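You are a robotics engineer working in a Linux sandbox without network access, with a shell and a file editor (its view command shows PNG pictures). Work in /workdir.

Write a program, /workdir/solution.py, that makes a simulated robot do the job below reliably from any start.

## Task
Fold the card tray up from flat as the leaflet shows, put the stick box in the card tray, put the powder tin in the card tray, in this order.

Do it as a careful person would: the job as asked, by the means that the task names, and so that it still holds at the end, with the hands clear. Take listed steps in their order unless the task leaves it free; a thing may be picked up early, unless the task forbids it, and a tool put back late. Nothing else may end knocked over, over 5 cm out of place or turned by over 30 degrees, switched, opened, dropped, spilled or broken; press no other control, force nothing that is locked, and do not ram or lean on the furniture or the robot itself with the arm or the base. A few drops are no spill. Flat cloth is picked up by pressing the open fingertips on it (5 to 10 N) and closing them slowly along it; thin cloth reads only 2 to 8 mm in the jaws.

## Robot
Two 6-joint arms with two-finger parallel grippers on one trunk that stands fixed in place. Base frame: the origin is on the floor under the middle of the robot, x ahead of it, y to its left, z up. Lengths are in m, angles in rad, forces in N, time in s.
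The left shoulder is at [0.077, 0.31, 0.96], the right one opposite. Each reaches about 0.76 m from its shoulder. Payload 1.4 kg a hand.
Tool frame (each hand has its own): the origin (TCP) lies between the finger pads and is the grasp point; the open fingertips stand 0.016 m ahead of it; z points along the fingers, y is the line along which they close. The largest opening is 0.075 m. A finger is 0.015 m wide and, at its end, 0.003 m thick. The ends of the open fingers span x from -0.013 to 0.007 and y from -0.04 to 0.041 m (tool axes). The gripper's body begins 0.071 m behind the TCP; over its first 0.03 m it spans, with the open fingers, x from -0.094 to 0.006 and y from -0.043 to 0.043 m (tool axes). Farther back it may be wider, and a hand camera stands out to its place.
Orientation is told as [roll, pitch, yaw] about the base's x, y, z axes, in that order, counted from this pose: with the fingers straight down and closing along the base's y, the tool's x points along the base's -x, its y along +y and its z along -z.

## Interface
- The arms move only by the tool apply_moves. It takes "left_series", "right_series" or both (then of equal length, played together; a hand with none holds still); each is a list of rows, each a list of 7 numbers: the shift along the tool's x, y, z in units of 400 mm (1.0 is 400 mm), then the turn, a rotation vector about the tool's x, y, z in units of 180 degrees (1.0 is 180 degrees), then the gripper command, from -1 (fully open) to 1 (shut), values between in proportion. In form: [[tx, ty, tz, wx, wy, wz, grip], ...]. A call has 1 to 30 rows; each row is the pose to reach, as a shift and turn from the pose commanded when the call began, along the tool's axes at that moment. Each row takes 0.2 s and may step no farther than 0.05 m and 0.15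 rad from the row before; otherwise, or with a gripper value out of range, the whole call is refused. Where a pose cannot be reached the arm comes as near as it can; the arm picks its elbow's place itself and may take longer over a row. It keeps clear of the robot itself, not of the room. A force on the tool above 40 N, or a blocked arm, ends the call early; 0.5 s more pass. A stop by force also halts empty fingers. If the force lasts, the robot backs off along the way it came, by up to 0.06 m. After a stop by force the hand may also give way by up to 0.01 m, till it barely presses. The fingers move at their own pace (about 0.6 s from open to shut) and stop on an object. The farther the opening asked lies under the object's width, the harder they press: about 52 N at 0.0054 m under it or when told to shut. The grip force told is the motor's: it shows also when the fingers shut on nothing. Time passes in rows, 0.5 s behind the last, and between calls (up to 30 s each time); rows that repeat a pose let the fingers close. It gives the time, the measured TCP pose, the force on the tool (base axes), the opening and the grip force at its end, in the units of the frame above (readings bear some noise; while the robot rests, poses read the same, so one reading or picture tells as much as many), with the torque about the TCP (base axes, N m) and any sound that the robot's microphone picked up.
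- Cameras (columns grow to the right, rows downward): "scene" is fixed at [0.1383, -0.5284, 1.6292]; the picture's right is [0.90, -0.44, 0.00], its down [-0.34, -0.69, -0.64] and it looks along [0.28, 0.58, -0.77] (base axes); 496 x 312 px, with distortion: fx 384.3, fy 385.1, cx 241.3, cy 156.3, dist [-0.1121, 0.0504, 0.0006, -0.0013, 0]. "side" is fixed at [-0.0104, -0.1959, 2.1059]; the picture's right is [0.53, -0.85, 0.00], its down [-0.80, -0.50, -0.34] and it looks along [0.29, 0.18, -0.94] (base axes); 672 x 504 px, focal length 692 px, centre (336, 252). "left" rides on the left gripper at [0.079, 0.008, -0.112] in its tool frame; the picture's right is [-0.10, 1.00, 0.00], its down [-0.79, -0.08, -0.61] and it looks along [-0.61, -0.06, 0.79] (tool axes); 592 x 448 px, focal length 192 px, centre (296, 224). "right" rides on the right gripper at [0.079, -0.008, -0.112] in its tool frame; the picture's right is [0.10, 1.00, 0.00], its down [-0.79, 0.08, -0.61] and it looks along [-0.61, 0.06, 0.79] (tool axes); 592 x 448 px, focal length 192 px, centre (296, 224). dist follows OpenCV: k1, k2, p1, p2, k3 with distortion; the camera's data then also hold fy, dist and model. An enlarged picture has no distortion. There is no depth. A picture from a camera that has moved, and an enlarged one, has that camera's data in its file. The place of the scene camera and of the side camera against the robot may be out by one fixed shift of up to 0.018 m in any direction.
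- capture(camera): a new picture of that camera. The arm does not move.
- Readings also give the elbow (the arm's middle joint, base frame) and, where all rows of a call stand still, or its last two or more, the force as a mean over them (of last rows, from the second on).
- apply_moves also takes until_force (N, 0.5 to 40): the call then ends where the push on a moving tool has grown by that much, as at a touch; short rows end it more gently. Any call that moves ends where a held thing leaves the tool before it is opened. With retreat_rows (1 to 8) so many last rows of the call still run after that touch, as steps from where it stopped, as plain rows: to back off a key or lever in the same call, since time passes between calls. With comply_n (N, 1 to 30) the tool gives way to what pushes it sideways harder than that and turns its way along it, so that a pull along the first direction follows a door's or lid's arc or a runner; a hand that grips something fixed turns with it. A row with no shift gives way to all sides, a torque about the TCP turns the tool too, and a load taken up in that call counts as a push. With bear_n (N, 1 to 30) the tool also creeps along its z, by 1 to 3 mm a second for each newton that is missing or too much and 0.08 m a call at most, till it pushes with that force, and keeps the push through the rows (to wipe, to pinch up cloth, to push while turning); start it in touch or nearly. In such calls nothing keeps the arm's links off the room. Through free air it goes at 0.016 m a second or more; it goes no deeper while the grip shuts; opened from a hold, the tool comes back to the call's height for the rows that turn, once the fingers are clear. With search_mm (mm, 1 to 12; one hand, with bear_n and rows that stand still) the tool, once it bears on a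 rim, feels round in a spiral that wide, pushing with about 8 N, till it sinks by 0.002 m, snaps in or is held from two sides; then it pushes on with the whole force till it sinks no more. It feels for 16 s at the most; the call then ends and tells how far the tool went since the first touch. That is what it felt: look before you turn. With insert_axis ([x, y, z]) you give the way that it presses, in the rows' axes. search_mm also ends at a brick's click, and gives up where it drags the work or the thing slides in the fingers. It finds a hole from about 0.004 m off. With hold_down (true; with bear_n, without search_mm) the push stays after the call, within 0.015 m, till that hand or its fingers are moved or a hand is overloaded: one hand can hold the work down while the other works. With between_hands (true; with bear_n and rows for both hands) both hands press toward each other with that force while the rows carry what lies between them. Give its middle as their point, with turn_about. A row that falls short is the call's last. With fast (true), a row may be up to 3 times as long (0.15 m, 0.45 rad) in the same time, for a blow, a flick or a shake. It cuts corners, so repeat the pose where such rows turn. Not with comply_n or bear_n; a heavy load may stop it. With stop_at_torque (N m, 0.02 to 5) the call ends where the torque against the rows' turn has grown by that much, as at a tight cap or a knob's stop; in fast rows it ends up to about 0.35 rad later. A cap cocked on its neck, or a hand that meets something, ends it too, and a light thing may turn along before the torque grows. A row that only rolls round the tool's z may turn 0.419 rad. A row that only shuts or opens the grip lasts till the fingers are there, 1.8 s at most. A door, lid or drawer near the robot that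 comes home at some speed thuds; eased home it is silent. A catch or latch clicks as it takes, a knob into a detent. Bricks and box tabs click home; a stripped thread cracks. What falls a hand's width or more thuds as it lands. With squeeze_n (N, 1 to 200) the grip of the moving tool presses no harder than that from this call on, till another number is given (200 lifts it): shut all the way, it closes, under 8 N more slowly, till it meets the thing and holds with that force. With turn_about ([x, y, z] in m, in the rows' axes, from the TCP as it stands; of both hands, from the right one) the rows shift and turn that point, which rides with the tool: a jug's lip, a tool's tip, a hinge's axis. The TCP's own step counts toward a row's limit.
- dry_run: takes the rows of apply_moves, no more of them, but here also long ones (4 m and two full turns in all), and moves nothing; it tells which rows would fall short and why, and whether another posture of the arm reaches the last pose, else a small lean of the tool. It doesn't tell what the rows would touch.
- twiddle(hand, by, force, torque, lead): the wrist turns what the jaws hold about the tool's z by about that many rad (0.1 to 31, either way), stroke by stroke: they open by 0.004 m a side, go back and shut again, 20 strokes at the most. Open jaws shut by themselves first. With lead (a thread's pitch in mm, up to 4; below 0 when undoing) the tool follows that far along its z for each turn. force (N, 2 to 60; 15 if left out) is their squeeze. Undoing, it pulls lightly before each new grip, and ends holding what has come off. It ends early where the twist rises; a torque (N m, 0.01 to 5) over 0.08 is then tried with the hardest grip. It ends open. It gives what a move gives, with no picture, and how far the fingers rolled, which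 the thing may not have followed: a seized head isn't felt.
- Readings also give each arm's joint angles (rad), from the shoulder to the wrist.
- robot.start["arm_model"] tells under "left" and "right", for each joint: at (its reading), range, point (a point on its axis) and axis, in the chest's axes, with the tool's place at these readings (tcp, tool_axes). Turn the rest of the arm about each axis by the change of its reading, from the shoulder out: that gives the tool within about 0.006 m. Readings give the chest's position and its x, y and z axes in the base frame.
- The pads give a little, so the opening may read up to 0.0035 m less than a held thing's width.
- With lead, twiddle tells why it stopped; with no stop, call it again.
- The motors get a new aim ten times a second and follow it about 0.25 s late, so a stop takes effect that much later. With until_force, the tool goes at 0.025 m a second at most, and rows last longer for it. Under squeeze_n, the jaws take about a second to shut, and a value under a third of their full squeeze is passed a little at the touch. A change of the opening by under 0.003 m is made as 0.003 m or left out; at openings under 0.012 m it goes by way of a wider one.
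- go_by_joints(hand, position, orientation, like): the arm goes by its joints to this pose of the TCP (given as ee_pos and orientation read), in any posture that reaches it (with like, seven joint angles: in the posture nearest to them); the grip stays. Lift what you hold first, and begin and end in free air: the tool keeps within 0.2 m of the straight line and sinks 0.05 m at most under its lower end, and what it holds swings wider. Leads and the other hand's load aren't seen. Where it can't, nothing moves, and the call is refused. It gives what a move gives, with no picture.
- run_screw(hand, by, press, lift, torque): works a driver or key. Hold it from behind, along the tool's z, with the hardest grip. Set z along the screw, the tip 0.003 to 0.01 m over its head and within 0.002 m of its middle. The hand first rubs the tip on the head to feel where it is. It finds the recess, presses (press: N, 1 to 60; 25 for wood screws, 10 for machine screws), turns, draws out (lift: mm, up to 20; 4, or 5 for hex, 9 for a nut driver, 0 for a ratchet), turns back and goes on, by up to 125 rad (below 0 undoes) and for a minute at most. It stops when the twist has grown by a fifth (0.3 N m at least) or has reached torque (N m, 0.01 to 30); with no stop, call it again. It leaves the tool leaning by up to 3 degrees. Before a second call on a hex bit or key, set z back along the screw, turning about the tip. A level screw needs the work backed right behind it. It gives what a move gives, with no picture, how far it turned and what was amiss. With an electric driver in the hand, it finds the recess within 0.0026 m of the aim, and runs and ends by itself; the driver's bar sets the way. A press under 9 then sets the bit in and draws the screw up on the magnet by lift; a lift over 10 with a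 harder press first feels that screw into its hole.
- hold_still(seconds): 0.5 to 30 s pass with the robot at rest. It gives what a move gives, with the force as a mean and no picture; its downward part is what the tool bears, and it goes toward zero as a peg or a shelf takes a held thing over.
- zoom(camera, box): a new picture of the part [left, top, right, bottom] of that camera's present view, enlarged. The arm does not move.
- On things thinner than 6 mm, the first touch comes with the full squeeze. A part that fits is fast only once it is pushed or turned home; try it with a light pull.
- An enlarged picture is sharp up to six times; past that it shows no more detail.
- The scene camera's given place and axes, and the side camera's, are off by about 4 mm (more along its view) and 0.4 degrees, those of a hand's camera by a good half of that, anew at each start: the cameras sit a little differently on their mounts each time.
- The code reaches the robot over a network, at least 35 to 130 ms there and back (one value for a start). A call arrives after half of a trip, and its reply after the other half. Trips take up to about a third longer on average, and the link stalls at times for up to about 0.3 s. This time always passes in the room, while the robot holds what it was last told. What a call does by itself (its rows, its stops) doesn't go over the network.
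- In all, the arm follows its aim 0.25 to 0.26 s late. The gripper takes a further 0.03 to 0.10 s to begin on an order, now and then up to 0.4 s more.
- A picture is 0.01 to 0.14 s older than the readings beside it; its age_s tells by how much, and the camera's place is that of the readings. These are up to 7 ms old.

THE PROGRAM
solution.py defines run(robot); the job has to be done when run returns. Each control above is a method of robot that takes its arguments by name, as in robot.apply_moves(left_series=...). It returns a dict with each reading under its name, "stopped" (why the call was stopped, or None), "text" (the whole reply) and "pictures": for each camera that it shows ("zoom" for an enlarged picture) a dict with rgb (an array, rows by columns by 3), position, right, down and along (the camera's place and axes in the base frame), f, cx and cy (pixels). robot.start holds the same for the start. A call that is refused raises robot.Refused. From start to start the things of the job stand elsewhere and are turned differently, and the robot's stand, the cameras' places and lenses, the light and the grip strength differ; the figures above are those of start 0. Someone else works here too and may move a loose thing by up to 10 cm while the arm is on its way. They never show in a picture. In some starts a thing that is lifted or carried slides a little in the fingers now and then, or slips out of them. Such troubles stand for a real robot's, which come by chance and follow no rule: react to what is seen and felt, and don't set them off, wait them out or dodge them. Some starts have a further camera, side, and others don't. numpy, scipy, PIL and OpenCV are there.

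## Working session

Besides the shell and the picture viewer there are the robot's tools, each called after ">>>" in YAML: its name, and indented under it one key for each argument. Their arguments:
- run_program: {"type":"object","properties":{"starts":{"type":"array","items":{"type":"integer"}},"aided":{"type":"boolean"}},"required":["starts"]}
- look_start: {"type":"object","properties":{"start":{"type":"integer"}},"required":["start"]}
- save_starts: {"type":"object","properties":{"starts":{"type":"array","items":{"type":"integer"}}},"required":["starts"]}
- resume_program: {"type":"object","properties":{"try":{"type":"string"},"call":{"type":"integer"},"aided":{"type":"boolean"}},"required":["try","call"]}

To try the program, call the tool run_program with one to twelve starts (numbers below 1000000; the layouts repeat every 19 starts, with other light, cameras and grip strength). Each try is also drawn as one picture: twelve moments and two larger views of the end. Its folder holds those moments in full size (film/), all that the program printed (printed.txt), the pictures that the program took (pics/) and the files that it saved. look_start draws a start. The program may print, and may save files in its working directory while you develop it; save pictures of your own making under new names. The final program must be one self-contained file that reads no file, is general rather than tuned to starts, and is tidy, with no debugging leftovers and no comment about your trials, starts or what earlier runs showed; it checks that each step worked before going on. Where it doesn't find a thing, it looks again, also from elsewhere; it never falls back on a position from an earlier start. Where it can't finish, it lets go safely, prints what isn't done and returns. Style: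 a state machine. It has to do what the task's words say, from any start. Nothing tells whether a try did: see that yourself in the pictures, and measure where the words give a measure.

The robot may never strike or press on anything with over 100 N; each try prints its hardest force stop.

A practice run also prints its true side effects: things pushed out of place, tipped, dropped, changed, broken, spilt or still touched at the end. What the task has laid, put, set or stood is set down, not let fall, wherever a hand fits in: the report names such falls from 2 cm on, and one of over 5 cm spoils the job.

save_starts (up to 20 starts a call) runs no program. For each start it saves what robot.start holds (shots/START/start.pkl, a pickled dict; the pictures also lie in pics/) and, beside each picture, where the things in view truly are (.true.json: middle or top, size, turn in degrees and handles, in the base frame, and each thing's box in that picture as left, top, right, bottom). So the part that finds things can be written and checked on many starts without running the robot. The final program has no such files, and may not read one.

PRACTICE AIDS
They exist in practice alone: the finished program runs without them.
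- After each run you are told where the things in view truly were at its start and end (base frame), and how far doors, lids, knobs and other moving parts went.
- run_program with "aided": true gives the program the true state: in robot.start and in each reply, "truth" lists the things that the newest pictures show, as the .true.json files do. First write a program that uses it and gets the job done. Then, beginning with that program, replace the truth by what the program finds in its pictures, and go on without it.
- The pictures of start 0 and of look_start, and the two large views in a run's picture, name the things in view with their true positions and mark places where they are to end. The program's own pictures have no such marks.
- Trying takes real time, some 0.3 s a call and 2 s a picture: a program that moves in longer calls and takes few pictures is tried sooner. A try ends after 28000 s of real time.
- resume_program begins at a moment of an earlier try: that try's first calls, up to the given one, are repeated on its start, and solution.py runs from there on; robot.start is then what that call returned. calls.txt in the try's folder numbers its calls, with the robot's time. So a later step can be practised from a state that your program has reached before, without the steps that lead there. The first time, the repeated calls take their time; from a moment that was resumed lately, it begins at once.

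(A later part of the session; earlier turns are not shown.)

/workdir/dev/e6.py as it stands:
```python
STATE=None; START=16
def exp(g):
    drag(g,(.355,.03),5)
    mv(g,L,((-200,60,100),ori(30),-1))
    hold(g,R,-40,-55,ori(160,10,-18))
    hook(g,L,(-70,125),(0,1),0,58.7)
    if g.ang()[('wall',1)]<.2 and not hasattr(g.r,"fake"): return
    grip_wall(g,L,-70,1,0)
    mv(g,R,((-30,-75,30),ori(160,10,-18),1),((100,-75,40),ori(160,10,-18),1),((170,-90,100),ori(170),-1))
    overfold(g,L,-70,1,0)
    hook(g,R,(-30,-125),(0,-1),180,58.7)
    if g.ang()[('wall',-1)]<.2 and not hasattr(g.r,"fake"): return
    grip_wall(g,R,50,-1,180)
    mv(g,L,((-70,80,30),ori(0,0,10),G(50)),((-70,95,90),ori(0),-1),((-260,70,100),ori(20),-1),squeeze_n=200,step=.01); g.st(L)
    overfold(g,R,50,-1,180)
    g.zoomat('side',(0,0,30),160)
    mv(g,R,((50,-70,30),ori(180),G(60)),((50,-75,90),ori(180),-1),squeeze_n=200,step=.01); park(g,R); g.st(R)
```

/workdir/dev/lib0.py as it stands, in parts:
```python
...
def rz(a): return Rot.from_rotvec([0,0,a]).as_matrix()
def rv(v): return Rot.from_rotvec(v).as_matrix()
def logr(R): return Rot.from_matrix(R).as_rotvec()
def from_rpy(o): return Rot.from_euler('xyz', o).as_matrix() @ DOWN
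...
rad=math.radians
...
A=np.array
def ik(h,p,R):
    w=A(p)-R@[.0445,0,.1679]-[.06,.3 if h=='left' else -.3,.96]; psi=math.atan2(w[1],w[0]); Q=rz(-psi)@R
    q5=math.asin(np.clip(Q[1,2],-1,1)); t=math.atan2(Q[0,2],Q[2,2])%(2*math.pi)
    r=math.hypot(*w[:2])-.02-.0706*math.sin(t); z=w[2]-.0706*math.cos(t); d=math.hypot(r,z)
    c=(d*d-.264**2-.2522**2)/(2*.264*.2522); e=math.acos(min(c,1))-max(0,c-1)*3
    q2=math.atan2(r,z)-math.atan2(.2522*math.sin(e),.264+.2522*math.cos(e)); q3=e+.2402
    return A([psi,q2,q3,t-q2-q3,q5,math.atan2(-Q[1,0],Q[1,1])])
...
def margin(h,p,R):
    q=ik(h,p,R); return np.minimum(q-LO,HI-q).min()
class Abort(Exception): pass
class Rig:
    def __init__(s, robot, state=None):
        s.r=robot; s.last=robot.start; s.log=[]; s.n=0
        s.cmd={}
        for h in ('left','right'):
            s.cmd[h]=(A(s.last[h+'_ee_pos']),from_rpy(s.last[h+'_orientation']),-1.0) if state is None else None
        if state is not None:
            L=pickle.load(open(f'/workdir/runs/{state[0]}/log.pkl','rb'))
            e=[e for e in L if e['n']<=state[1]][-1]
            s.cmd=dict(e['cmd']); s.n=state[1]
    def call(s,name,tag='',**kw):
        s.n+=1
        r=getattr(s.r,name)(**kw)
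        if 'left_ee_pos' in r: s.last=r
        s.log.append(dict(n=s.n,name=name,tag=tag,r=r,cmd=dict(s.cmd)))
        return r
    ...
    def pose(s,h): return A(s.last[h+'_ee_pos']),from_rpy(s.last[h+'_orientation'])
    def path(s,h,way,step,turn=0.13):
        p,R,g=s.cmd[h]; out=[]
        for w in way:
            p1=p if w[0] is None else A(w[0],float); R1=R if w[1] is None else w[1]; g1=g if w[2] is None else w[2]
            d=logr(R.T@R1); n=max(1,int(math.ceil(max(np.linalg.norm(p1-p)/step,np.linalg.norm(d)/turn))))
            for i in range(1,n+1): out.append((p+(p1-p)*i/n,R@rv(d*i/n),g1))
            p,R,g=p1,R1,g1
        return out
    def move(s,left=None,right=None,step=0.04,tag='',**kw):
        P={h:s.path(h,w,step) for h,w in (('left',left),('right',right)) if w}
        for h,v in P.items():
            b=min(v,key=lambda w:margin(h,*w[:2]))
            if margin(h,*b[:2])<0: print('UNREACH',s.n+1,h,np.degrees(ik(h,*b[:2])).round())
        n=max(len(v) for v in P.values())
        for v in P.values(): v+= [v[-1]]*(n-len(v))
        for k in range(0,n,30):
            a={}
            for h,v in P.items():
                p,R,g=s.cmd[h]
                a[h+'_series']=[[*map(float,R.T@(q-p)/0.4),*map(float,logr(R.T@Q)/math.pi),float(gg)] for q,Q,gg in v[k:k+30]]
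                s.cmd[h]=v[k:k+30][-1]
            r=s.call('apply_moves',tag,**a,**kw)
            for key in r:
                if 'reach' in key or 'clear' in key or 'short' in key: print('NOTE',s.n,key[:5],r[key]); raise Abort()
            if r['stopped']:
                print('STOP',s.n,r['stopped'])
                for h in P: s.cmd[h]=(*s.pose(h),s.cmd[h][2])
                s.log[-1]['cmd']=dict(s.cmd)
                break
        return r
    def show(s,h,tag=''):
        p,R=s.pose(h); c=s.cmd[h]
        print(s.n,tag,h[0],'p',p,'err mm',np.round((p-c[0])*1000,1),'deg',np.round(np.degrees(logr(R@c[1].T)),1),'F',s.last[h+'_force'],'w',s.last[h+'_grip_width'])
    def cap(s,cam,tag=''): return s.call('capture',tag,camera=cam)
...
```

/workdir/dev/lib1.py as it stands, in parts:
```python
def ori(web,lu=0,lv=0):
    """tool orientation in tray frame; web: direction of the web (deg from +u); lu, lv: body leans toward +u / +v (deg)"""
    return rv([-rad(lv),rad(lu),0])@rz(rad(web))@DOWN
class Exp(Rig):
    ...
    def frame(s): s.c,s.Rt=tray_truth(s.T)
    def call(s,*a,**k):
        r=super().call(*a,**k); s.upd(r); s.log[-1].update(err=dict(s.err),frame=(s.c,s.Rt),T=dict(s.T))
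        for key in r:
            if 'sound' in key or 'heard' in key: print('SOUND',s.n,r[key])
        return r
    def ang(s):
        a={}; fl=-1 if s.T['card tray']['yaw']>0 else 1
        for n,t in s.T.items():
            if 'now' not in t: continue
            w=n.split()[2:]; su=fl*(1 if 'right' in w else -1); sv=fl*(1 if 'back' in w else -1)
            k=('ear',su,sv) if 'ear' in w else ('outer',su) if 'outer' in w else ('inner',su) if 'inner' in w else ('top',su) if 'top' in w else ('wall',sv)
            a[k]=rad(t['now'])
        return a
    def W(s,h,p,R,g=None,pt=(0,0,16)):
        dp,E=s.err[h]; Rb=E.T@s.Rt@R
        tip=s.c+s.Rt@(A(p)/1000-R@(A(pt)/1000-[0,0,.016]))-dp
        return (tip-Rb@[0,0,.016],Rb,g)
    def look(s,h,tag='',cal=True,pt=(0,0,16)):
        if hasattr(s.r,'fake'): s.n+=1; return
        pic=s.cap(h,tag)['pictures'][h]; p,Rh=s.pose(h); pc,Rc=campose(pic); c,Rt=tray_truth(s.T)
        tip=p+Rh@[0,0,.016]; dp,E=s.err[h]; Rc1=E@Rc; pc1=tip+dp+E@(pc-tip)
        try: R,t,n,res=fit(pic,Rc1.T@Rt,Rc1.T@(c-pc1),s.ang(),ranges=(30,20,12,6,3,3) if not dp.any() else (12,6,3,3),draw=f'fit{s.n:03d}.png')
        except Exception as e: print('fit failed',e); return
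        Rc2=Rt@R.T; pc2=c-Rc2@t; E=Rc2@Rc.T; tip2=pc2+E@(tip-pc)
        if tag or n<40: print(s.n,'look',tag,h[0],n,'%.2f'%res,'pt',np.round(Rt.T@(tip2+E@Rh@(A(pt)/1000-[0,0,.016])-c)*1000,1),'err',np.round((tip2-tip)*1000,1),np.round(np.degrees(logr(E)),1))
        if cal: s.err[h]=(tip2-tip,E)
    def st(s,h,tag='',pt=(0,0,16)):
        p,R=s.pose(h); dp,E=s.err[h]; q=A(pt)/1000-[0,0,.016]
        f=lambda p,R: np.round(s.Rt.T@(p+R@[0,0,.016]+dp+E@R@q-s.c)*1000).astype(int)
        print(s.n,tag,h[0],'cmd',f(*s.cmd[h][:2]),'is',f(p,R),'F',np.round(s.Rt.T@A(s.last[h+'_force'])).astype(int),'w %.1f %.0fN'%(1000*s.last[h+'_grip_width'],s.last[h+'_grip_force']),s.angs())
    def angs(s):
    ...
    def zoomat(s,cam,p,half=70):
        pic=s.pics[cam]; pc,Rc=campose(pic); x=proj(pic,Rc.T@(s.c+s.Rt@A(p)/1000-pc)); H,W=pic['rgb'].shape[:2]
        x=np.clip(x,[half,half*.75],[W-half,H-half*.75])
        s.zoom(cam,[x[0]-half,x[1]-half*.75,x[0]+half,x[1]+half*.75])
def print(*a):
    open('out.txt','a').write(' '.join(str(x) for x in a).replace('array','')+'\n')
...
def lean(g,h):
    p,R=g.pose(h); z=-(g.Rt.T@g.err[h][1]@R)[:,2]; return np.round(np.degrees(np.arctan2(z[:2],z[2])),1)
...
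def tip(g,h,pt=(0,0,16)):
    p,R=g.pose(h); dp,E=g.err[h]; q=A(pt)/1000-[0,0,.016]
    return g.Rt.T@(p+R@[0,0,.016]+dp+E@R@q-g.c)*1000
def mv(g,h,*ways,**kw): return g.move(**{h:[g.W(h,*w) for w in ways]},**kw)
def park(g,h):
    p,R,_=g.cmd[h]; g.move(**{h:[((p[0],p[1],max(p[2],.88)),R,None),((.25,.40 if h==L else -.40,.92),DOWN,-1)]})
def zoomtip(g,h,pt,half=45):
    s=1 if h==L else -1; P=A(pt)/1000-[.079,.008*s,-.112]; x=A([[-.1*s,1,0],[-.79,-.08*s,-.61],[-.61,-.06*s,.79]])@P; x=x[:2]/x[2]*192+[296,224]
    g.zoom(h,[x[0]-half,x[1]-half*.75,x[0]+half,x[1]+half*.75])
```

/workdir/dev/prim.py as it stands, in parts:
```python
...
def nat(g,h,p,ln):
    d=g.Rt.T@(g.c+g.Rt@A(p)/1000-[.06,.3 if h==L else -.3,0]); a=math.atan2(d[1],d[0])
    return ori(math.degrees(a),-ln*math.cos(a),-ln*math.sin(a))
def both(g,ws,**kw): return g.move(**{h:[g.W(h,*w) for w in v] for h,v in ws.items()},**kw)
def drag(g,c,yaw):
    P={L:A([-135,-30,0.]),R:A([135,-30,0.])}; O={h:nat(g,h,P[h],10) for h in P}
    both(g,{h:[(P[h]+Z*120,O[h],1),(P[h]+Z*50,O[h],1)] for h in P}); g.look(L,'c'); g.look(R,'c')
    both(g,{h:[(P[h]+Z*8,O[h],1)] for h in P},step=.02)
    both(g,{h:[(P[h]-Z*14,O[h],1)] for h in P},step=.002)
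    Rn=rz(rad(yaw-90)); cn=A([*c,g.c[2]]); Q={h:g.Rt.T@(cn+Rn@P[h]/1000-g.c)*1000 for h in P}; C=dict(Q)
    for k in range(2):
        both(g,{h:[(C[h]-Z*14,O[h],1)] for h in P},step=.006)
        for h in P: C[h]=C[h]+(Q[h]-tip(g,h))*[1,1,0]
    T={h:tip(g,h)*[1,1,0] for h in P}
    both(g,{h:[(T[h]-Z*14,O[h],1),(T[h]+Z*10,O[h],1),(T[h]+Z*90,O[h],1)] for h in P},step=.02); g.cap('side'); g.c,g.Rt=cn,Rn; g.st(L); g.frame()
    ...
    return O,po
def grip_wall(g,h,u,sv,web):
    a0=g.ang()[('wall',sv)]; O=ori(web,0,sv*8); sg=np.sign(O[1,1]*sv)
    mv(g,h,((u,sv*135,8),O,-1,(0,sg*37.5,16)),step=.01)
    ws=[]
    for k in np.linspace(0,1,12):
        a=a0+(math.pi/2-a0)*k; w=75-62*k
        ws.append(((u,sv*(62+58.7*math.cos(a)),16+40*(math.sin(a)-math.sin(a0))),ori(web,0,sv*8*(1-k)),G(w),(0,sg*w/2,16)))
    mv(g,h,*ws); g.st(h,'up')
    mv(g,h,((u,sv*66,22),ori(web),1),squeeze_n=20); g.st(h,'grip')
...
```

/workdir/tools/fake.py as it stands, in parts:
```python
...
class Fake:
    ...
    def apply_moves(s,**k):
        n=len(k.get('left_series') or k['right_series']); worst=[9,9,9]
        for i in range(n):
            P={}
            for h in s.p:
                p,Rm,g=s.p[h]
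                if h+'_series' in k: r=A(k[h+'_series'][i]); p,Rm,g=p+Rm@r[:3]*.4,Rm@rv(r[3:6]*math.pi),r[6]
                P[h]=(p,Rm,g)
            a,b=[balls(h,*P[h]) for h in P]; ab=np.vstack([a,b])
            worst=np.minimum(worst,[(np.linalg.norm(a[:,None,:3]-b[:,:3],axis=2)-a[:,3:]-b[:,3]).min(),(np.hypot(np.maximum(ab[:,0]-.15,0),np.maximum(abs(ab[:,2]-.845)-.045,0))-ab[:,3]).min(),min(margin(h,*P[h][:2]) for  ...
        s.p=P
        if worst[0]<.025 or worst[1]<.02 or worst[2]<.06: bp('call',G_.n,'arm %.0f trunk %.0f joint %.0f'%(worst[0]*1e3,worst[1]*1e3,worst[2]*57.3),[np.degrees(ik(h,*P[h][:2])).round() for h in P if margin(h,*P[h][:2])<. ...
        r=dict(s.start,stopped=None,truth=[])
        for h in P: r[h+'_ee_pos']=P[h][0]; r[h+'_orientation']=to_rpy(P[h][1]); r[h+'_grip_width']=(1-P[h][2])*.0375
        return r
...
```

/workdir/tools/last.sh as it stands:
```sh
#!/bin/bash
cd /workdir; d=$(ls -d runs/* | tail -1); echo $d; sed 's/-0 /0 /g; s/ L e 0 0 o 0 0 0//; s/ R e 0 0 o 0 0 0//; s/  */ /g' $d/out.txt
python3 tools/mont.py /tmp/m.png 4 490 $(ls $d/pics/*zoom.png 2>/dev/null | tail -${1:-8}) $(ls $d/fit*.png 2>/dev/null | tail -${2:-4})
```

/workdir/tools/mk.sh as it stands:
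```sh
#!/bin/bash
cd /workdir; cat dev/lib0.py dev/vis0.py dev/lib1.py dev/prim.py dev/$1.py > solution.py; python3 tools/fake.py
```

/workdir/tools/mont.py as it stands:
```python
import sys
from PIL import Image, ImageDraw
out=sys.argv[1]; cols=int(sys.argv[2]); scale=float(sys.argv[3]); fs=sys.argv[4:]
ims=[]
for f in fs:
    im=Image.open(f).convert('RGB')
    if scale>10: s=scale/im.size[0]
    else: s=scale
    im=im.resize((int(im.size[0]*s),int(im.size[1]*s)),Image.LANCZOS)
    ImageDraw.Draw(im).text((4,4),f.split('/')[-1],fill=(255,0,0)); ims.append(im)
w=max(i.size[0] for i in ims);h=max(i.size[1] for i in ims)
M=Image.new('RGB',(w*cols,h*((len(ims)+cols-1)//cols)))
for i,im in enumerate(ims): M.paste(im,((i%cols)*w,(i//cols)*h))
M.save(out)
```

```bash
cd /workdir && tools/last.sh 8 0
```

```text
runs/021_start16
23 (([-0.3, 11.3]), 0.9, ([-68.2, 135.1, 54.4])) l cmd [-70 100 17] is [-68 135 54] F [ 0 -1 1] w 74.9 0N | W 1 1 | [-1 1 0] 0.0 t0
26 (([-0.3, 11.3]), 0.9, ([-68. , 134.2, 53.9])) l cmd [-70 98 19] is [-68 134 54] F [4 4 0] w 74.9 0N | W 1 1 | [-1 1 0] 0.0 t0
29 (([ 0. , 11.6]), 0.9, ([-68.8, 132.1, 53. ])) l cmd [-70 96 21] is [-69 132 53] F [3 3 0] w 74.9 0N | W 1 1 | [-1 1 0] 0.0 t0
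32 (([ 0.4, 12.1]), 0.9, ([-71.2, 129.2, 51.1])) l cmd [-70 94 23] is [-71 129 51] F [ 7 8 -2] w 74.9 0N | W 1 1 | [-1 1 0] 0.0 t0
33 (([ 0.6, 12.1]), 0.9, ([-71.6, 126.8, 52. ])) l cmd [-70 92 25] is [-72 127 52] F [ 6 8 -1] w 74.9 0N | W 1 1 | [-1 1 0] 0.0 t0
34 (([ 0.6, 12.1]), 0.9, ([-71.7, 125.3, 54.4])) l cmd [-70 90 27] is [-72 125 54] F [ 6 9 -1] w 74.9 0N | W 1 1 | [-1 1 0] 0.0 t0
35 (([ 0.7, 12.3]), 0.9, ([-72.4, 122.8, 56.1])) l cmd [-70 88 29] is [-72 123 56] F [ 4 5 -1] w 74.9 0N | W 1 1 | [-1 1 0] 0.0 t0
36 (([ 0.5, 12.2]), 0.9, ([-72.2, 121.6, 58.7])) l cmd [-70 86 31] is [-72 122 59] F [ 3 6 -1] w 74.9 0N | W 1 1 | [-1 1 0] 0.0 t0
```

View /tmp/m.png

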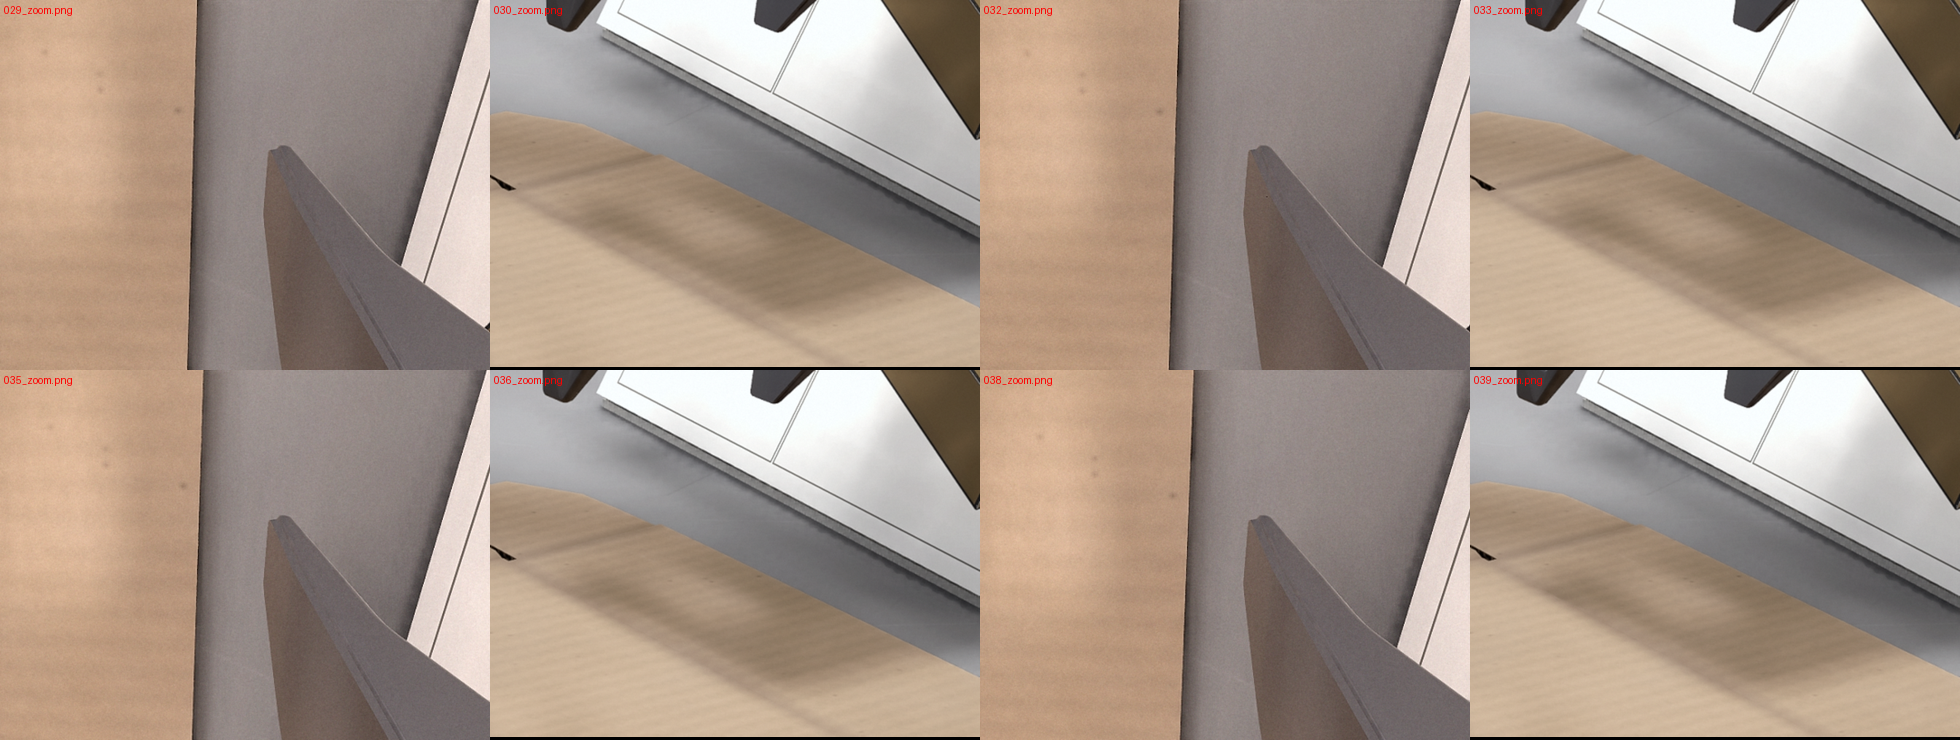

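```bash
cd /workdir && sed -i "s/hasattr(s.r,'fake')/type(s.r).__name__=='Fake'/" dev/lib1.py && sed -i "s/not hasattr(g.r,\"fake\")/type(g.r).__name__!='Fake'/" dev/e6.py && cat > dev/e7.py <<'E'
STATE=('020_start16',18); START=16
def exp(g):
    g.n=14
    O=ori(0,0,12); po=(0,37.5,16)
    g.look(L,'c',pt=po)
    for k,(v,z) in enumerate([(95,-14),(95,-4),(95,4),(95,10),(95,14),(95,17),(94,20),(93,23),(92,26)]):
        mv(g,L,((-70,v,z),O,-1,po),step=.004); g.st(L,(lean(g,L),g.T['card tray back wall']['now'],tip(g,L,po).round(1)),po)
        if k in (0,2,3,4,5,6): zoomtip(g,L,po); g.zoomat('side',(-70,120,10),45)
E
tools/mk.sh e7
```

```text
calls 36
```

>>> resume_program:
  try: "020_start16"
  call: 14
  aided: true

```text
start 16: the program ran to its end; ended at 42 s after 22 calls; force stops 0; side effects: card tray is still touched; picture: runs/022_start16/film.png
truly, at the start (base frame, m): card tray middle [0.376, 0.059, 0.743], turned -70.0 degrees; stick box middle [0.294, 0.352, 0.753], turned 146.0 degrees; card tray inside top [0.379, 0.06, 0.745], turned -70.0 degrees; powder tin middle [0.504, -0.207, 0.764], turned -92.0 degrees; card tray left outer wall middle [0.329, 0.189, 0.743], turned to 0.0 degrees (shut 90.0, open 0.0); card tray left wall top middle [0.319, 0.219, 0.743], turned to 0.0 degrees (shut 90.0, open 0.0); card tray left inner wall middle [0.308, 0.249, 0.743], turned to 0.0 degrees (shut 90.0, open 0.0); card tray left back ear middle [0.419, 0.217, 0.743], turned to 0.0 degrees (shut 90.0, open 0.0); card tray left front ear middle [0.242, 0.154, 0.743], turned to 0.0 degrees (shut 90.0, open 0.0); card tray back wall middle [0.466, 0.091, 0.743], turned to 0.0 degrees (shut 90.0, open 0.0); card tray front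 wall middle [0.285, 0.027, 0.743], turned to 0.0 degrees (shut 90.0, open 0.0); leaflet middle [0.62, 0.127, 0.874], turned -80.0 degrees; card tray right outer wall middle [0.422, -0.071, 0.743], turned to 0.0 degrees (shut 90.0, open 0.0); card tray right back ear middle [0.51, -0.036, 0.743], turned to 0.0 degrees (shut 90.0, open 0.0); card tray right front ear middle [0.332, -0.1, 0.743], turned to 0.0 degrees (shut 90.0, open 0.0); card tray right wall top middle [0.433, -0.101, 0.743], turned to 0.0 degrees (shut 90.0, open 0.0)
truly, at the end (base frame, m): card tray middle [0.369, 0.051, 0.743], turned -75.0 degrees; stick box middle [0.294, 0.352, 0.753], turned 146.0 degrees; card tray inside top [0.373, 0.052, 0.745], turned -75.0 degrees; powder tin middle [0.504, -0.207, 0.764], turned -92.0 degrees; card tray front wall middle [0.276, 0.026, 0.744], turned to 1.0 degrees (shut 90.0, open 0.0); card tray left back ear middle [0.425, 0.205, 0.744], turned to 0.3 degrees (shut 90.0, open 0.0); card tray back wall middle [0.461, 0.075, 0.744], turned to 0.7 degrees (shut 90.0, open 0.0); card tray left outer wall middle [0.333, 0.184, 0.743], turned to 0.3 degrees (shut 90.0, open 0.0); card tray left front ear middle [0.243, 0.157, 0.744], turned to 0.0 degrees (shut 90.0, open 0.0); card tray left wall top middle [0.325, 0.215, 0.744], turned to 0.1 degrees (shut 90.0, open 0.0); card tray left inner wall middle [0.317, 0.246, 0.744], turned to -0.0 degrees (shut 90.0, open 0.0); card tray right front ear middle [0.312, -0.104, 0.744], turned to 0.0 degrees (shut 90.0, open 0.0); card tray right outer wall middle [0.404, -0.082, 0.743], turned to 0.1 degrees (shut 90.0, open 0.0); leaflet middle [0.62, 0.127, 0.874], turned -80.0 degrees; card tray right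 back ear middle [0.495, -0.055, 0.744], turned to 0.2 degrees (shut 90.0, open 0.0); card tray right wall top middle [0.413, -0.113, 0.743], turned to 0.1 degrees (shut 90.0, open 0.0)
truly, parts that move: card tray left outer wall turns from 90 (shut) to 0 (open) degrees: 0 at the start, 0 to 0.4 on the way, 0.3 at the end; card tray left wall top turns from 90 (shut) to 0 (open) degrees: 0 at the start, 0 to 0.2 on the way, 0.1 at the end; card tray left inner wall turns from 90 (shut) to 0 (open) degrees: 0 at the start, 0 to 0 on the way, -0 at the end; card tray left back ear turns from 90 (shut) to 0 (open) degrees: 0 at the start, 0 to 0.3 on the way, 0.3 at the end; card tray left front ear turns from 90 (shut) to 0 (open) degrees: 0 at the start, 0 to 0 on the way, 0 at the end; card tray back wall turns from 90 (shut) to 0 (open) degrees: 0 at the start, 0 to 3.6 on the way, 0.7 at the end; card tray front wall turns from 90 (shut) to 0 (open) degrees: 0 at the start, 0 to 2.5 on the way, 1 at the end; card tray right outer wall turns from 90 (shut) to 0 (open) degrees: 0 at the start, 0 to 0.4 on the way, 0.1 at the end
```

```bash
cd /workdir && tools/last.sh 12 0
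```

```text
runs/022_start16
15 look c l 93 0.11 pt [-69.2 136.3 -1.9] err [ 0.3 -1.4 -1.7] [-0.8 -0.6 -0. ]
16 (([-0.9, 5.9]), 0.0, ([-67.1, 125.9, -1.7])) l cmd [-70 95 -14] is [-67 126 -2] F [-6 -1 4] w 74.9 1N | W 0 0 | [0 1 0] 0.0 t0
19 (([-0.8, 6.7]), 0.0, ([-66.8, 121.8, -1.3])) l cmd [-70 95 -4] is [-67 122 -1] F [-3 1 0] w 74.9 1N | W 0 0 | [0 1 0] 0.0 t0
20 (([-0.8, 6.7]), 0.6, ([-66.7, 121.8, -0.4])) l cmd [-70 95 4] is [-67 122 0] F [-1 2 -2] w 74.9 1N | W 0 1 | [0 1 0] 0.0 t0
23 (([-0.7, 6.8]), 1.8, ([-66.6, 121.6, 1.7])) l cmd [-70 95 10] is [-67 122 2] F [ 0 4 -5] w 74.9 1N | W 0 2 | [0 1 0] 0.0 t0
26 (([-0.7, 6.8]), 2.7, ([-66.9, 121.7, 5.2])) l cmd [-70 95 14] is [-67 122 5] F [ 0 4 -3] w 74.9 1N | W 1 3 | [0 1 1] 0.0 t1
29 (([-0.7, 6.8]), 3.1, ([-67.1, 121.6, 8.1])) l cmd [-70 95 17] is [-67 122 8] F [ 1 4 -3] w 74.9 1N | W 2 3 | [0 1 2] 0.0 t2
32 (([-0.7, 6.8]), 3.6, ([-66.9, 121.6, 11. ])) l cmd [-70 94 20] is [-67 122 11] F [ 1 5 -3] w 74.9 1N | W 2 4 | [0 1 3] -0.3 t3
35 (([-0.3, 8.2]), 0.7, ([-68.8, 114.6, 14.7])) l cmd [-70 93 23] is [-69 115 15] F [ 1 4 -1] w 74.9 0N | W 1 1 | [-1 1 0] 0.0 t0
36 (([ 0.8, 11.4]), 0.7, ([-72.5, 97.1, 19.4])) l cmd [-70 92 26] is [-73 97 19] F [ 4 5 -3] w 74.9 0N | W 1 1 | [-1 1 0] 0.0 t0
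```

View /tmp/m.png

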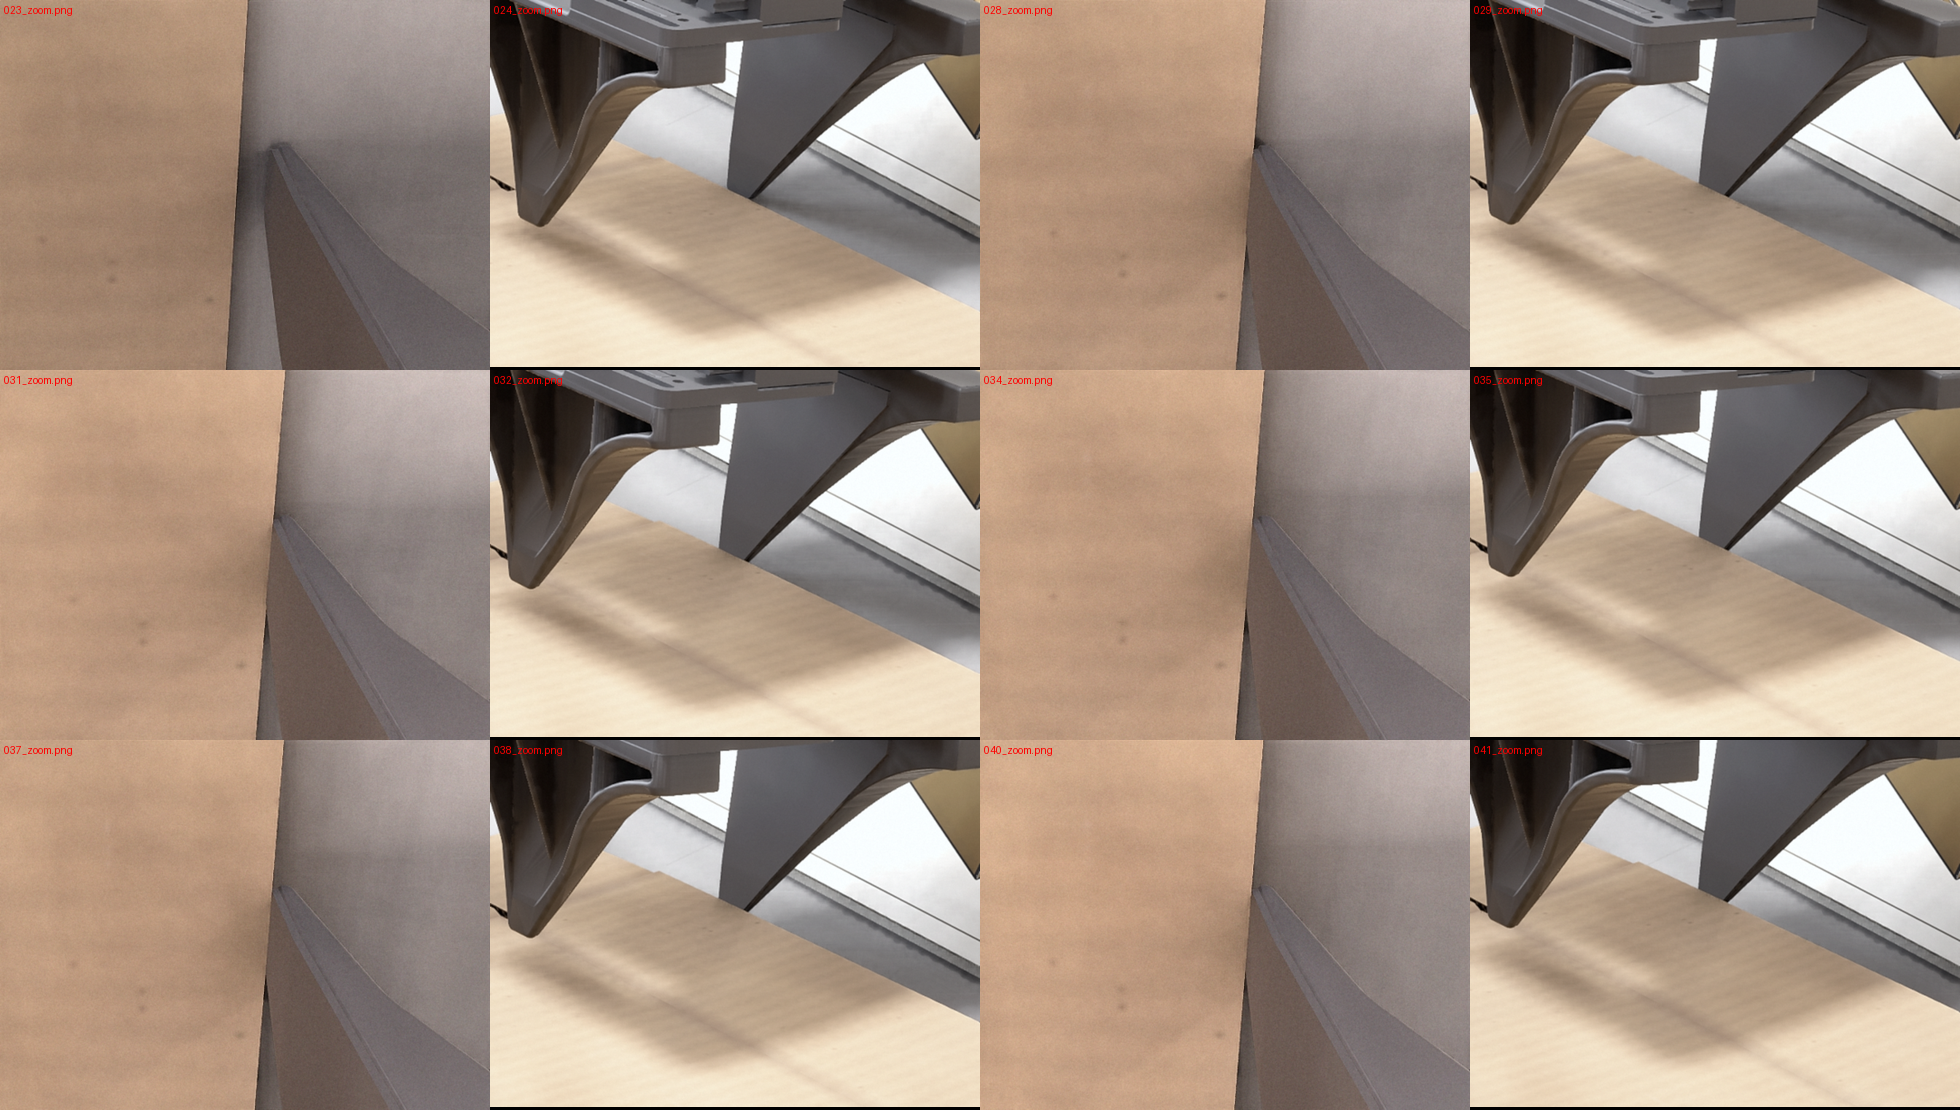

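```bash
cd /workdir && python3 - <<'E'
s=open('dev/lib0.py').read()
s=s.replace("LO=A(","""def fk(h,q):
    Z=A([0,0,1.]); e=A([math.cos(q[0]),math.sin(q[0]),0]); n=np.cross(Z,e); d=lambda a:e*math.sin(a)+Z*math.cos(a)
    o=A([.06,.3 if h=='left' else -.3,.96]); a=o+.02*e; b=a+.264*d(q[1]); c=b+.2522*d(q[1]+q[2]-.2402); t=q[1]+q[2]+q[3]; w=c+.0706*d(t)
    x=d(t+math.pi/2); z=d(t)*math.cos(q[4])+n*math.sin(q[4]); R=np.stack([x,np.cross(z,x),z],1)@rz(-q[5]); p=w+R@[.0445,0,.1679]
    ax=A([Z,n,n,n,-x,-z]); return p,R,np.hstack([np.cross(ax,p-A([o,a,b,c,w,w])),ax]).T
LO=A(""",1)
open('dev/lib0.py','w').write(s)
exec(s)
import glob
D=[];T=[];Fz=[];Mv=[]
for f in ['runs/003_start4','runs/013_start4','runs/014_start4','runs/018_start16','runs/020_start16','runs/022_start16','runs/012_start1']:
    D=[];T=[];free=[]
    prev=None
    for e in pickle.load(open(f+'/log.pkl','rb')):
        r=e['r']
        if e['name']!='apply_moves' or r['stopped']: continue
        for h in ('left',):
            p,R=A(r[h+'_ee_pos']),from_rpy(r[h+'_orientation']); q=ik(h,p,R); qc=ik(h,*e['cmd'][h][:2]); p2,R2,J=fk(h,q)
            if margin(h,*e['cmd'][h][:2])<0: continue
            assert abs(p2-p).max()<1e-6 and abs(R2-R).max()<1e-6
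            D.append(qc-q); T.append(-J.T@np.r_[r[h+'_force'],r[h+'_moment']]); free.append(p[2]>.79)
    D=A(D);T=A(T);free=A(free)
    K=(D*T).sum(0)/(D*D).sum(0); print(f,len(D),'K',K.round(1),'res',(T-K*D).std(0).round(2))
    if free.sum()>3: print('   free dq deg: p10',np.degrees(np.percentile(D[free],10,0)).round(2),'p90',np.degrees(np.percentile(D[free],90,0)).round(2))
E
```

```text
runs/003_start4 18 K [-18.2 -19.4 168.5  29.8  -3.8  -4. ] res [0.26 0.38 0.72 0.99 0.14 0.09]
   free dq deg: p10 [-0.33 -0.78 -0.35 -0.68 -0.55 -0.54] p90 [-0.02  0.88  0.4   0.61 -0.07  0.73]
runs/013_start4 6 K [ 74.6  52.8 106.2  53.1  13.6  14.4] res [0.32 2.06 1.42 1.49 0.12 0.16]
runs/014_start4 25 K [57.3 55.1 87.3  9.6  6.8 14.9] res [0.37 1.54 1.23 1.3  0.19 0.12]
runs/018_start16 47 K [61.4 59.8 90.3 17.7 11.2 14.6] res [0.25 1.07 1.03 0.97 0.15 0.1 ]
   free dq deg: p10 [-0.4  -1.17 -0.93 -0.45 -0.21 -0.11] p90 [-0.02  0.25  0.4   0.63  0.68  0.58]
runs/020_start16 42 K [ 52.8  24.6 119.5   9.6  10.6  23.1] res [0.23 1.12 0.68 1.04 0.14 0.12]
   free dq deg: p10 [-0.2  -1.1  -0.87 -0.55 -0.78 -0.26] p90 [0.13 0.79 0.54 0.85 0.13 0.3 ]
runs/022_start16 9 K [73.3 16.1 40.5 10.  10.6 14.9] res [0.23 0.53 0.74 0.79 0.15 0.1 ]
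runs/012_start1 22 K [66.8 68.6 80.2 12.4  4.5 15.4] res [0.26 1.07 1.08 0.9  0.14 0.05]
```

```bash
cd /workdir
python3 - <<'E'
s=open('dev/lib0.py').read()
a=s.index("    def path(s,h"); b=s.index("    def show(")
s=s[:a]+'''    def path(s,h,way,step,turn=0.1):
        p,R,g,F=s.goal[h]; out=[]
        for w in way:
            p1=p if w[0] is None else A(w[0],float); R1=R if w[1] is None else w[1]; g1=g if w[2] is None else w[2]
            F1=w[3] if len(w)>3 else F if w[0] is None else np.zeros(6)
            d=logr(R.T@R1); n=max(1,int(math.ceil(max(np.linalg.norm(p1-p)/step,np.linalg.norm(d)/turn+np.linalg.norm((F1-F)[:3])/3))))
            for i in range(1,n+1): out.append((p+(p1-p)*i/n,R@rv(d*i/n),g1,F+(F1-F)*i/n))
            p,R,g,F=p1,R1,g1,F1
        return out
    def aim(s,h,w):
        q0=ik(h,*s.goal[h][:2]); q=ik(h,*w[:2]); s.goal[h]=w
        s.rub[h]=np.clip(s.rub[h]+(q-q0)/.004,-1,1)
        if margin(h,*w[:2])<0: return w[:3]
        p,R,_=fk(h,q+fk(h,q)[2].T@w[3]/KJ+s.rub[h]*FR); return p,R,w[2]
    def move(s,left=None,right=None,step=0.025,tag='',**kw):
        P={h:s.path(h,w,step) for h,w in (('left',left),('right',right)) if w}
        n=max(len(v) for v in P.values())
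        for v in P.values(): v+= [v[-1]]*(n-len(v))
        for k in range(0,n,30):
            a={}
            for h,v in P.items():
                p,R,g=s.cmd[h]; v=[s.aim(h,w) for w in v[k:k+30]]
                b=min(v,key=lambda w:margin(h,*w[:2]))
                if margin(h,*b[:2])<0: print('UNREACH',s.n+1,h,np.degrees(ik(h,*b[:2])).round())
                a[h+'_series']=[[*map(float,R.T@(q-p)/0.4),*map(float,logr(R.T@Q)/math.pi),float(gg)] for q,Q,gg in v]
                s.cmd[h]=v[-1]
            r=s.call('apply_moves',tag,**a,**kw)
            for key in r:
                if 'reach' in key or 'clear' in key or 'short' in key: print('NOTE',s.n,key[:5],r[key]); raise Abort()
            if r['stopped']:
                print('STOP',s.n,r['stopped']); raise Abort()
        return r
'''+s[b:]
s=s.replace("class Abort","KJ=A([80,80,80,10,10,10.]); FR=np.radians([.3,.85,.5,.6,.55,.55])\nclass Abort")
s=s.replace("            s.cmd=dict(e['cmd']); s.n=state[1]\n","            s.cmd=dict(e['cmd']); s.n=state[1]\n        s.goal={h:(*s.cmd[h],np.zeros(6)) for h in s.cmd}; s.rub={h:np.zeros(6) for h in s.cmd}\n        if state is not None and 'goal' in e: s.goal=e['goal']; s.rub=e['rub']\n")
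s=s.replace("r=r,cmd=dict(s.cmd))","r=r,cmd=dict(s.cmd),goal=dict(s.goal),rub=dict(s.rub))")
open('dev/lib0.py','w').write(s)
s=open('dev/lib1.py').read()
s=s.replace("def W(s,h,p,R,g=None,pt=(0,0,16)):","def W(s,h,p,R,g=None,pt=(0,0,16),F=(0,0,0)):")
s=s.replace("return (tip-Rb@[0,0,.016],Rb,g)","F=s.Rt@A(F,float); return (tip-Rb@[0,0,.016],Rb,g,np.r_[F,np.cross(Rb@A(pt)/1000,F)])")
s=s.replace("f(*s.cmd[h][:2])","f(*s.goal[h][:2])").replace("p,R,_=g.cmd[h]; g.move","p,R=g.goal[h][:2]; g.move")
open('dev/lib1.py','w').write(s)
s=open('dev/prim.py').read()
a=s.index("def drag("); b=s.index("def grip_wall(")
s=s[:a]+'''T0=(0,0,16)
def drag(g,c,yaw,N=8):
    P={L:A([-135,-30,3.]),R:A([135,-30,3.])}; O={h:nat(g,h,P[h],0) for h in P}
    both(g,{h:[(P[h]+Z*120,O[h],1),(P[h]+Z*50,O[h],1)] for h in P}); g.look(L,'c'); g.look(R,'c')
    both(g,{h:[(P[h]+Z*8,O[h],1)] for h in P},step=.02); g.st(L); g.st(R)
    both(g,{h:[(P[h],O[h],1),(P[h],O[h],1,T0,-Z*N)] for h in P},step=.002); g.st(L); g.st(R)
    Rn=rz(rad(yaw-90)); cn=A([*c,g.c[2]]); Q={h:g.Rt.T@(cn+Rn@P[h]/1000-g.c)*1000 for h in P}; C=dict(Q)
    for k in range(2):
        both(g,{h:[(C[h],O[h],1,T0,-Z*N)] for h in P},step=.006); g.st(L); g.st(R)
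        for h in P: C[h]=C[h]+(Q[h]-tip(g,h))*[1,1,0]
    T={h:tip(g,h) for h in P}
    both(g,{h:[(T[h],O[h],1,T0,-Z*N),(T[h]+Z*10,O[h],1),(T[h]+Z*90,O[h],1)] for h in P},step=.02); g.cap('side'); g.c,g.Rt=cn,Rn; g.st(L); g.frame()
def hold(g,h,u,v,O,gr=1,F=(0,0,-12)):
    mv(g,h,((u,v,90),O,gr)); mv(g,h,((u,v,18),O,gr),step=.02); g.look(h)
    mv(g,h,((u,v,0),O,gr),((u,v,2),O,gr,T0,A(F)*Z),((u,v,2),O,gr,T0,F),step=.002); g.st(h,'hold')
def hook(g,h,e,o,web,r,ln=8,angs=(5,10,15,20,30,45),F=10,gr=-1,po=None):
    o=A([*o,0.]); e=A([*e,0.]); O=ori(web,o[0]*ln,o[1]*ln); po=po or (0,37.5*np.sign(O[:,1]@o),16)
    mv(g,h,(e+o*8+Z*60,O,gr,po)); mv(g,h,(e+o*8+Z*12,O,gr,po),step=.02); g.look(h,pt=po)
    mv(g,h,(e+o*5-Z*3,O,gr,po),(e+o*5-Z*3,O,gr,po,-Z*3),step=.002); z=tip(g,h,po)[2]
    mv(g,h,(e-o*4+Z*z,O,gr,po,-Z*3-o*F),step=.003); g.st(h,('push',lean(g,h)),po); e=tip(g,h,po)
    for a in angs:
        d=o*math.cos(rad(a))+Z*math.sin(rad(a)); p=e-o*r+r*d
        mv(g,h,(p,O,gr,po,-F*d+2*(Z*(d@o)-o*d[2])),step=.003); g.st(h,lean(g,h),po)
        if np.linalg.norm(tip(g,h,po)-p)>25: break
    mv(g,h,(p,O,gr,po),(e-o*20+Z*62,O,gr,po),(e+o*10+Z*50,O,gr,po),step=.01); g.st(h,'free',po)
    return O,po
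'''+s[b:]
open('dev/prim.py','w').write(s)
E
cat > dev/e6.py <<'E'
STATE=None; START=16
def exp(g):
    drag(g,(.355,.03),5)
    mv(g,L,((-200,60,100),ori(30),-1))
    hold(g,R,-40,-45,ori(160,10,-18),F=(0,4,-15))
    for F,ln in ((8,8),(12,8),(16,8),(12,0),(12,20)):
        print('--',F,ln); g.frame()
        hook(g,L,(-60,125),(0,1),0,58.7,ln=ln,F=F)
        if g.ang()[('wall',1)]>.15: break
    mv(g,L,((-220,60,100),ori(30),-1))
    mv(g,R,((-40,-45,3),ori(160,10,-18),1),((-40,-45,60),ori(160,10,-18),1)); g.frame()
    hold(g,R,20,0,ori(160,10,0),F=(-2,0,-15))
    hook(g,L,(-230,0),(-1,0),70,85,ln=12,F=6,angs=(5,10,20,30,40))
E
tools/mk.sh e6
```

```text
call 19 arm 14 trunk 63 joint 22 []
call 20 arm -30 trunk 63 joint 23 []
call 21 arm -29 trunk 63 joint 39 []
call 22 arm 10 trunk 63 joint 15 []
call 26 arm -2 trunk 63 joint 18 []
call 27 arm -38 trunk 63 joint 18 []
call 28 arm -39 trunk 56 joint 36 []
call 29 arm -40 trunk 63 joint 42 []
call 30 arm -13 trunk 63 joint 15 []
call 34 arm -18 trunk 63 joint 13 []
call 35 arm -41 trunk 44 joint 13 []
call 36 arm -67 trunk 6 joint 31 []
call 37 arm -61 trunk 21 joint 42 []
call 38 arm -21 trunk 63 joint 29 []
call 42 arm -8 trunk 63 joint 31 []
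call 43 arm -49 trunk 63 joint 31 []
call 44 arm -53 trunk 55 joint 49 []
call 45 arm -49 trunk 63 joint 55 []
call 46 arm -25 trunk 63 joint -21 [array([-28.,  84.,   5., 108., -11., -59.])]
call 47 arm 37 trunk 63 joint -17 [array([-28.,  85.,  14.,  99., -11., -59.])]
call 49 arm 44 trunk 63 joint -8 [array([-28.,  80.,  27.,  90., -11., -58.])]
call 50 arm -4 trunk 63 joint -9 [array([-31.,  76.,  41.,  97., -19., -55.])]
call 51 arm -37 trunk 63 joint -8 []
call 52 arm -35 trunk 63 joint 12 []
call 53 arm -38 trunk 63 joint 15 []
call 54 arm 9 trunk 63 joint 20 []
call 66 arm 25 trunk 65 joint 51 []
calls 66
```

```bash
cd /workdir && sed -i "s/r\[h+'_ee_pos'\]=P\[h\]\[0\]; r\[h+'_orientation'\]=to_rpy(P\[h\]\[1\])/r[h+'_ee_pos']=G_.goal[h][0]; r[h+'_orientation']=to_rpy(G_.goal[h][1])/" tools/fake.py; sed -i 's/,(12,20)):/):/; s/-40,-45/-40,-55/g' dev/e6.py; tools/mk.sh e6
```

```text
call 19 arm 17 trunk 54 joint 20 []
call 20 arm 13 trunk 54 joint 17 []
call 21 arm 10 trunk 54 joint 16 []
call 22 arm 8 trunk 54 joint 16 []
call 23 arm 5 trunk 54 joint 16 []
call 24 arm -2 trunk 54 joint 16 []
call 25 arm -10 trunk 54 joint 16 []
call 26 arm 5 trunk 54 joint 18 []
call 31 arm -1 trunk 54 joint 15 []
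call 32 arm -8 trunk 54 joint 12 []
call 33 arm -10 trunk 54 joint 12 []
call 34 arm -12 trunk 54 joint 12 []
call 35 arm -13 trunk 54 joint 12 []
call 36 arm -14 trunk 54 joint 12 []
call 37 arm -17 trunk 54 joint 12 []
call 38 arm -14 trunk 54 joint 16 []
call 43 arm -13 trunk 54 joint 10 []
call 44 arm -20 trunk 54 joint 8 []
call 45 arm -20 trunk 54 joint 7 []
call 46 arm -19 trunk 54 joint 7 []
call 47 arm -17 trunk 54 joint 7 []
call 48 arm -16 trunk 54 joint 7 []
call 49 arm -14 trunk 54 joint 9 []
call 50 arm -15 trunk 54 joint 13 []
call 55 arm -9 trunk 54 joint 28 []
call 56 arm -12 trunk 54 joint 26 []
call 57 arm -11 trunk 54 joint 25 []
call 58 arm -13 trunk 54 joint 25 []
call 59 arm -13 trunk 54 joint 25 []
call 60 arm -16 trunk 54 joint 24 []
call 61 arm -20 trunk 54 joint 25 []
call 62 arm -17 trunk 54 joint 28 []
calls 79
```

```bash
cd /workdir && sed -i 's/-40,-55/-40,-90/g; s/ori(160,10,-18)/ori(175,15,-8)/g' dev/e6.py; tools/mk.sh e6 | awk '$4<10 || $6<15'
```

```text
call 35 arm 7 trunk 46 joint 12 []
call 36 arm 3 trunk 46 joint 12 []
call 37 arm -2 trunk 46 joint 12 []
call 43 arm -0 trunk 46 joint 10 []
call 44 arm -6 trunk 46 joint 8 []
call 45 arm -9 trunk 46 joint 7 []
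call 46 arm -11 trunk 46 joint 7 []
call 47 arm -13 trunk 46 joint 7 []
call 48 arm -15 trunk 46 joint 7 []
call 49 arm -16 trunk 46 joint 9 []
call 50 arm -6 trunk 46 joint 13 []
call 59 arm 8 trunk 46 joint 25 []
call 60 arm 2 trunk 46 joint 24 []
call 61 arm -4 trunk 46 joint 25 []
call 62 arm 9 trunk 46 joint 28 []
calls 79
```

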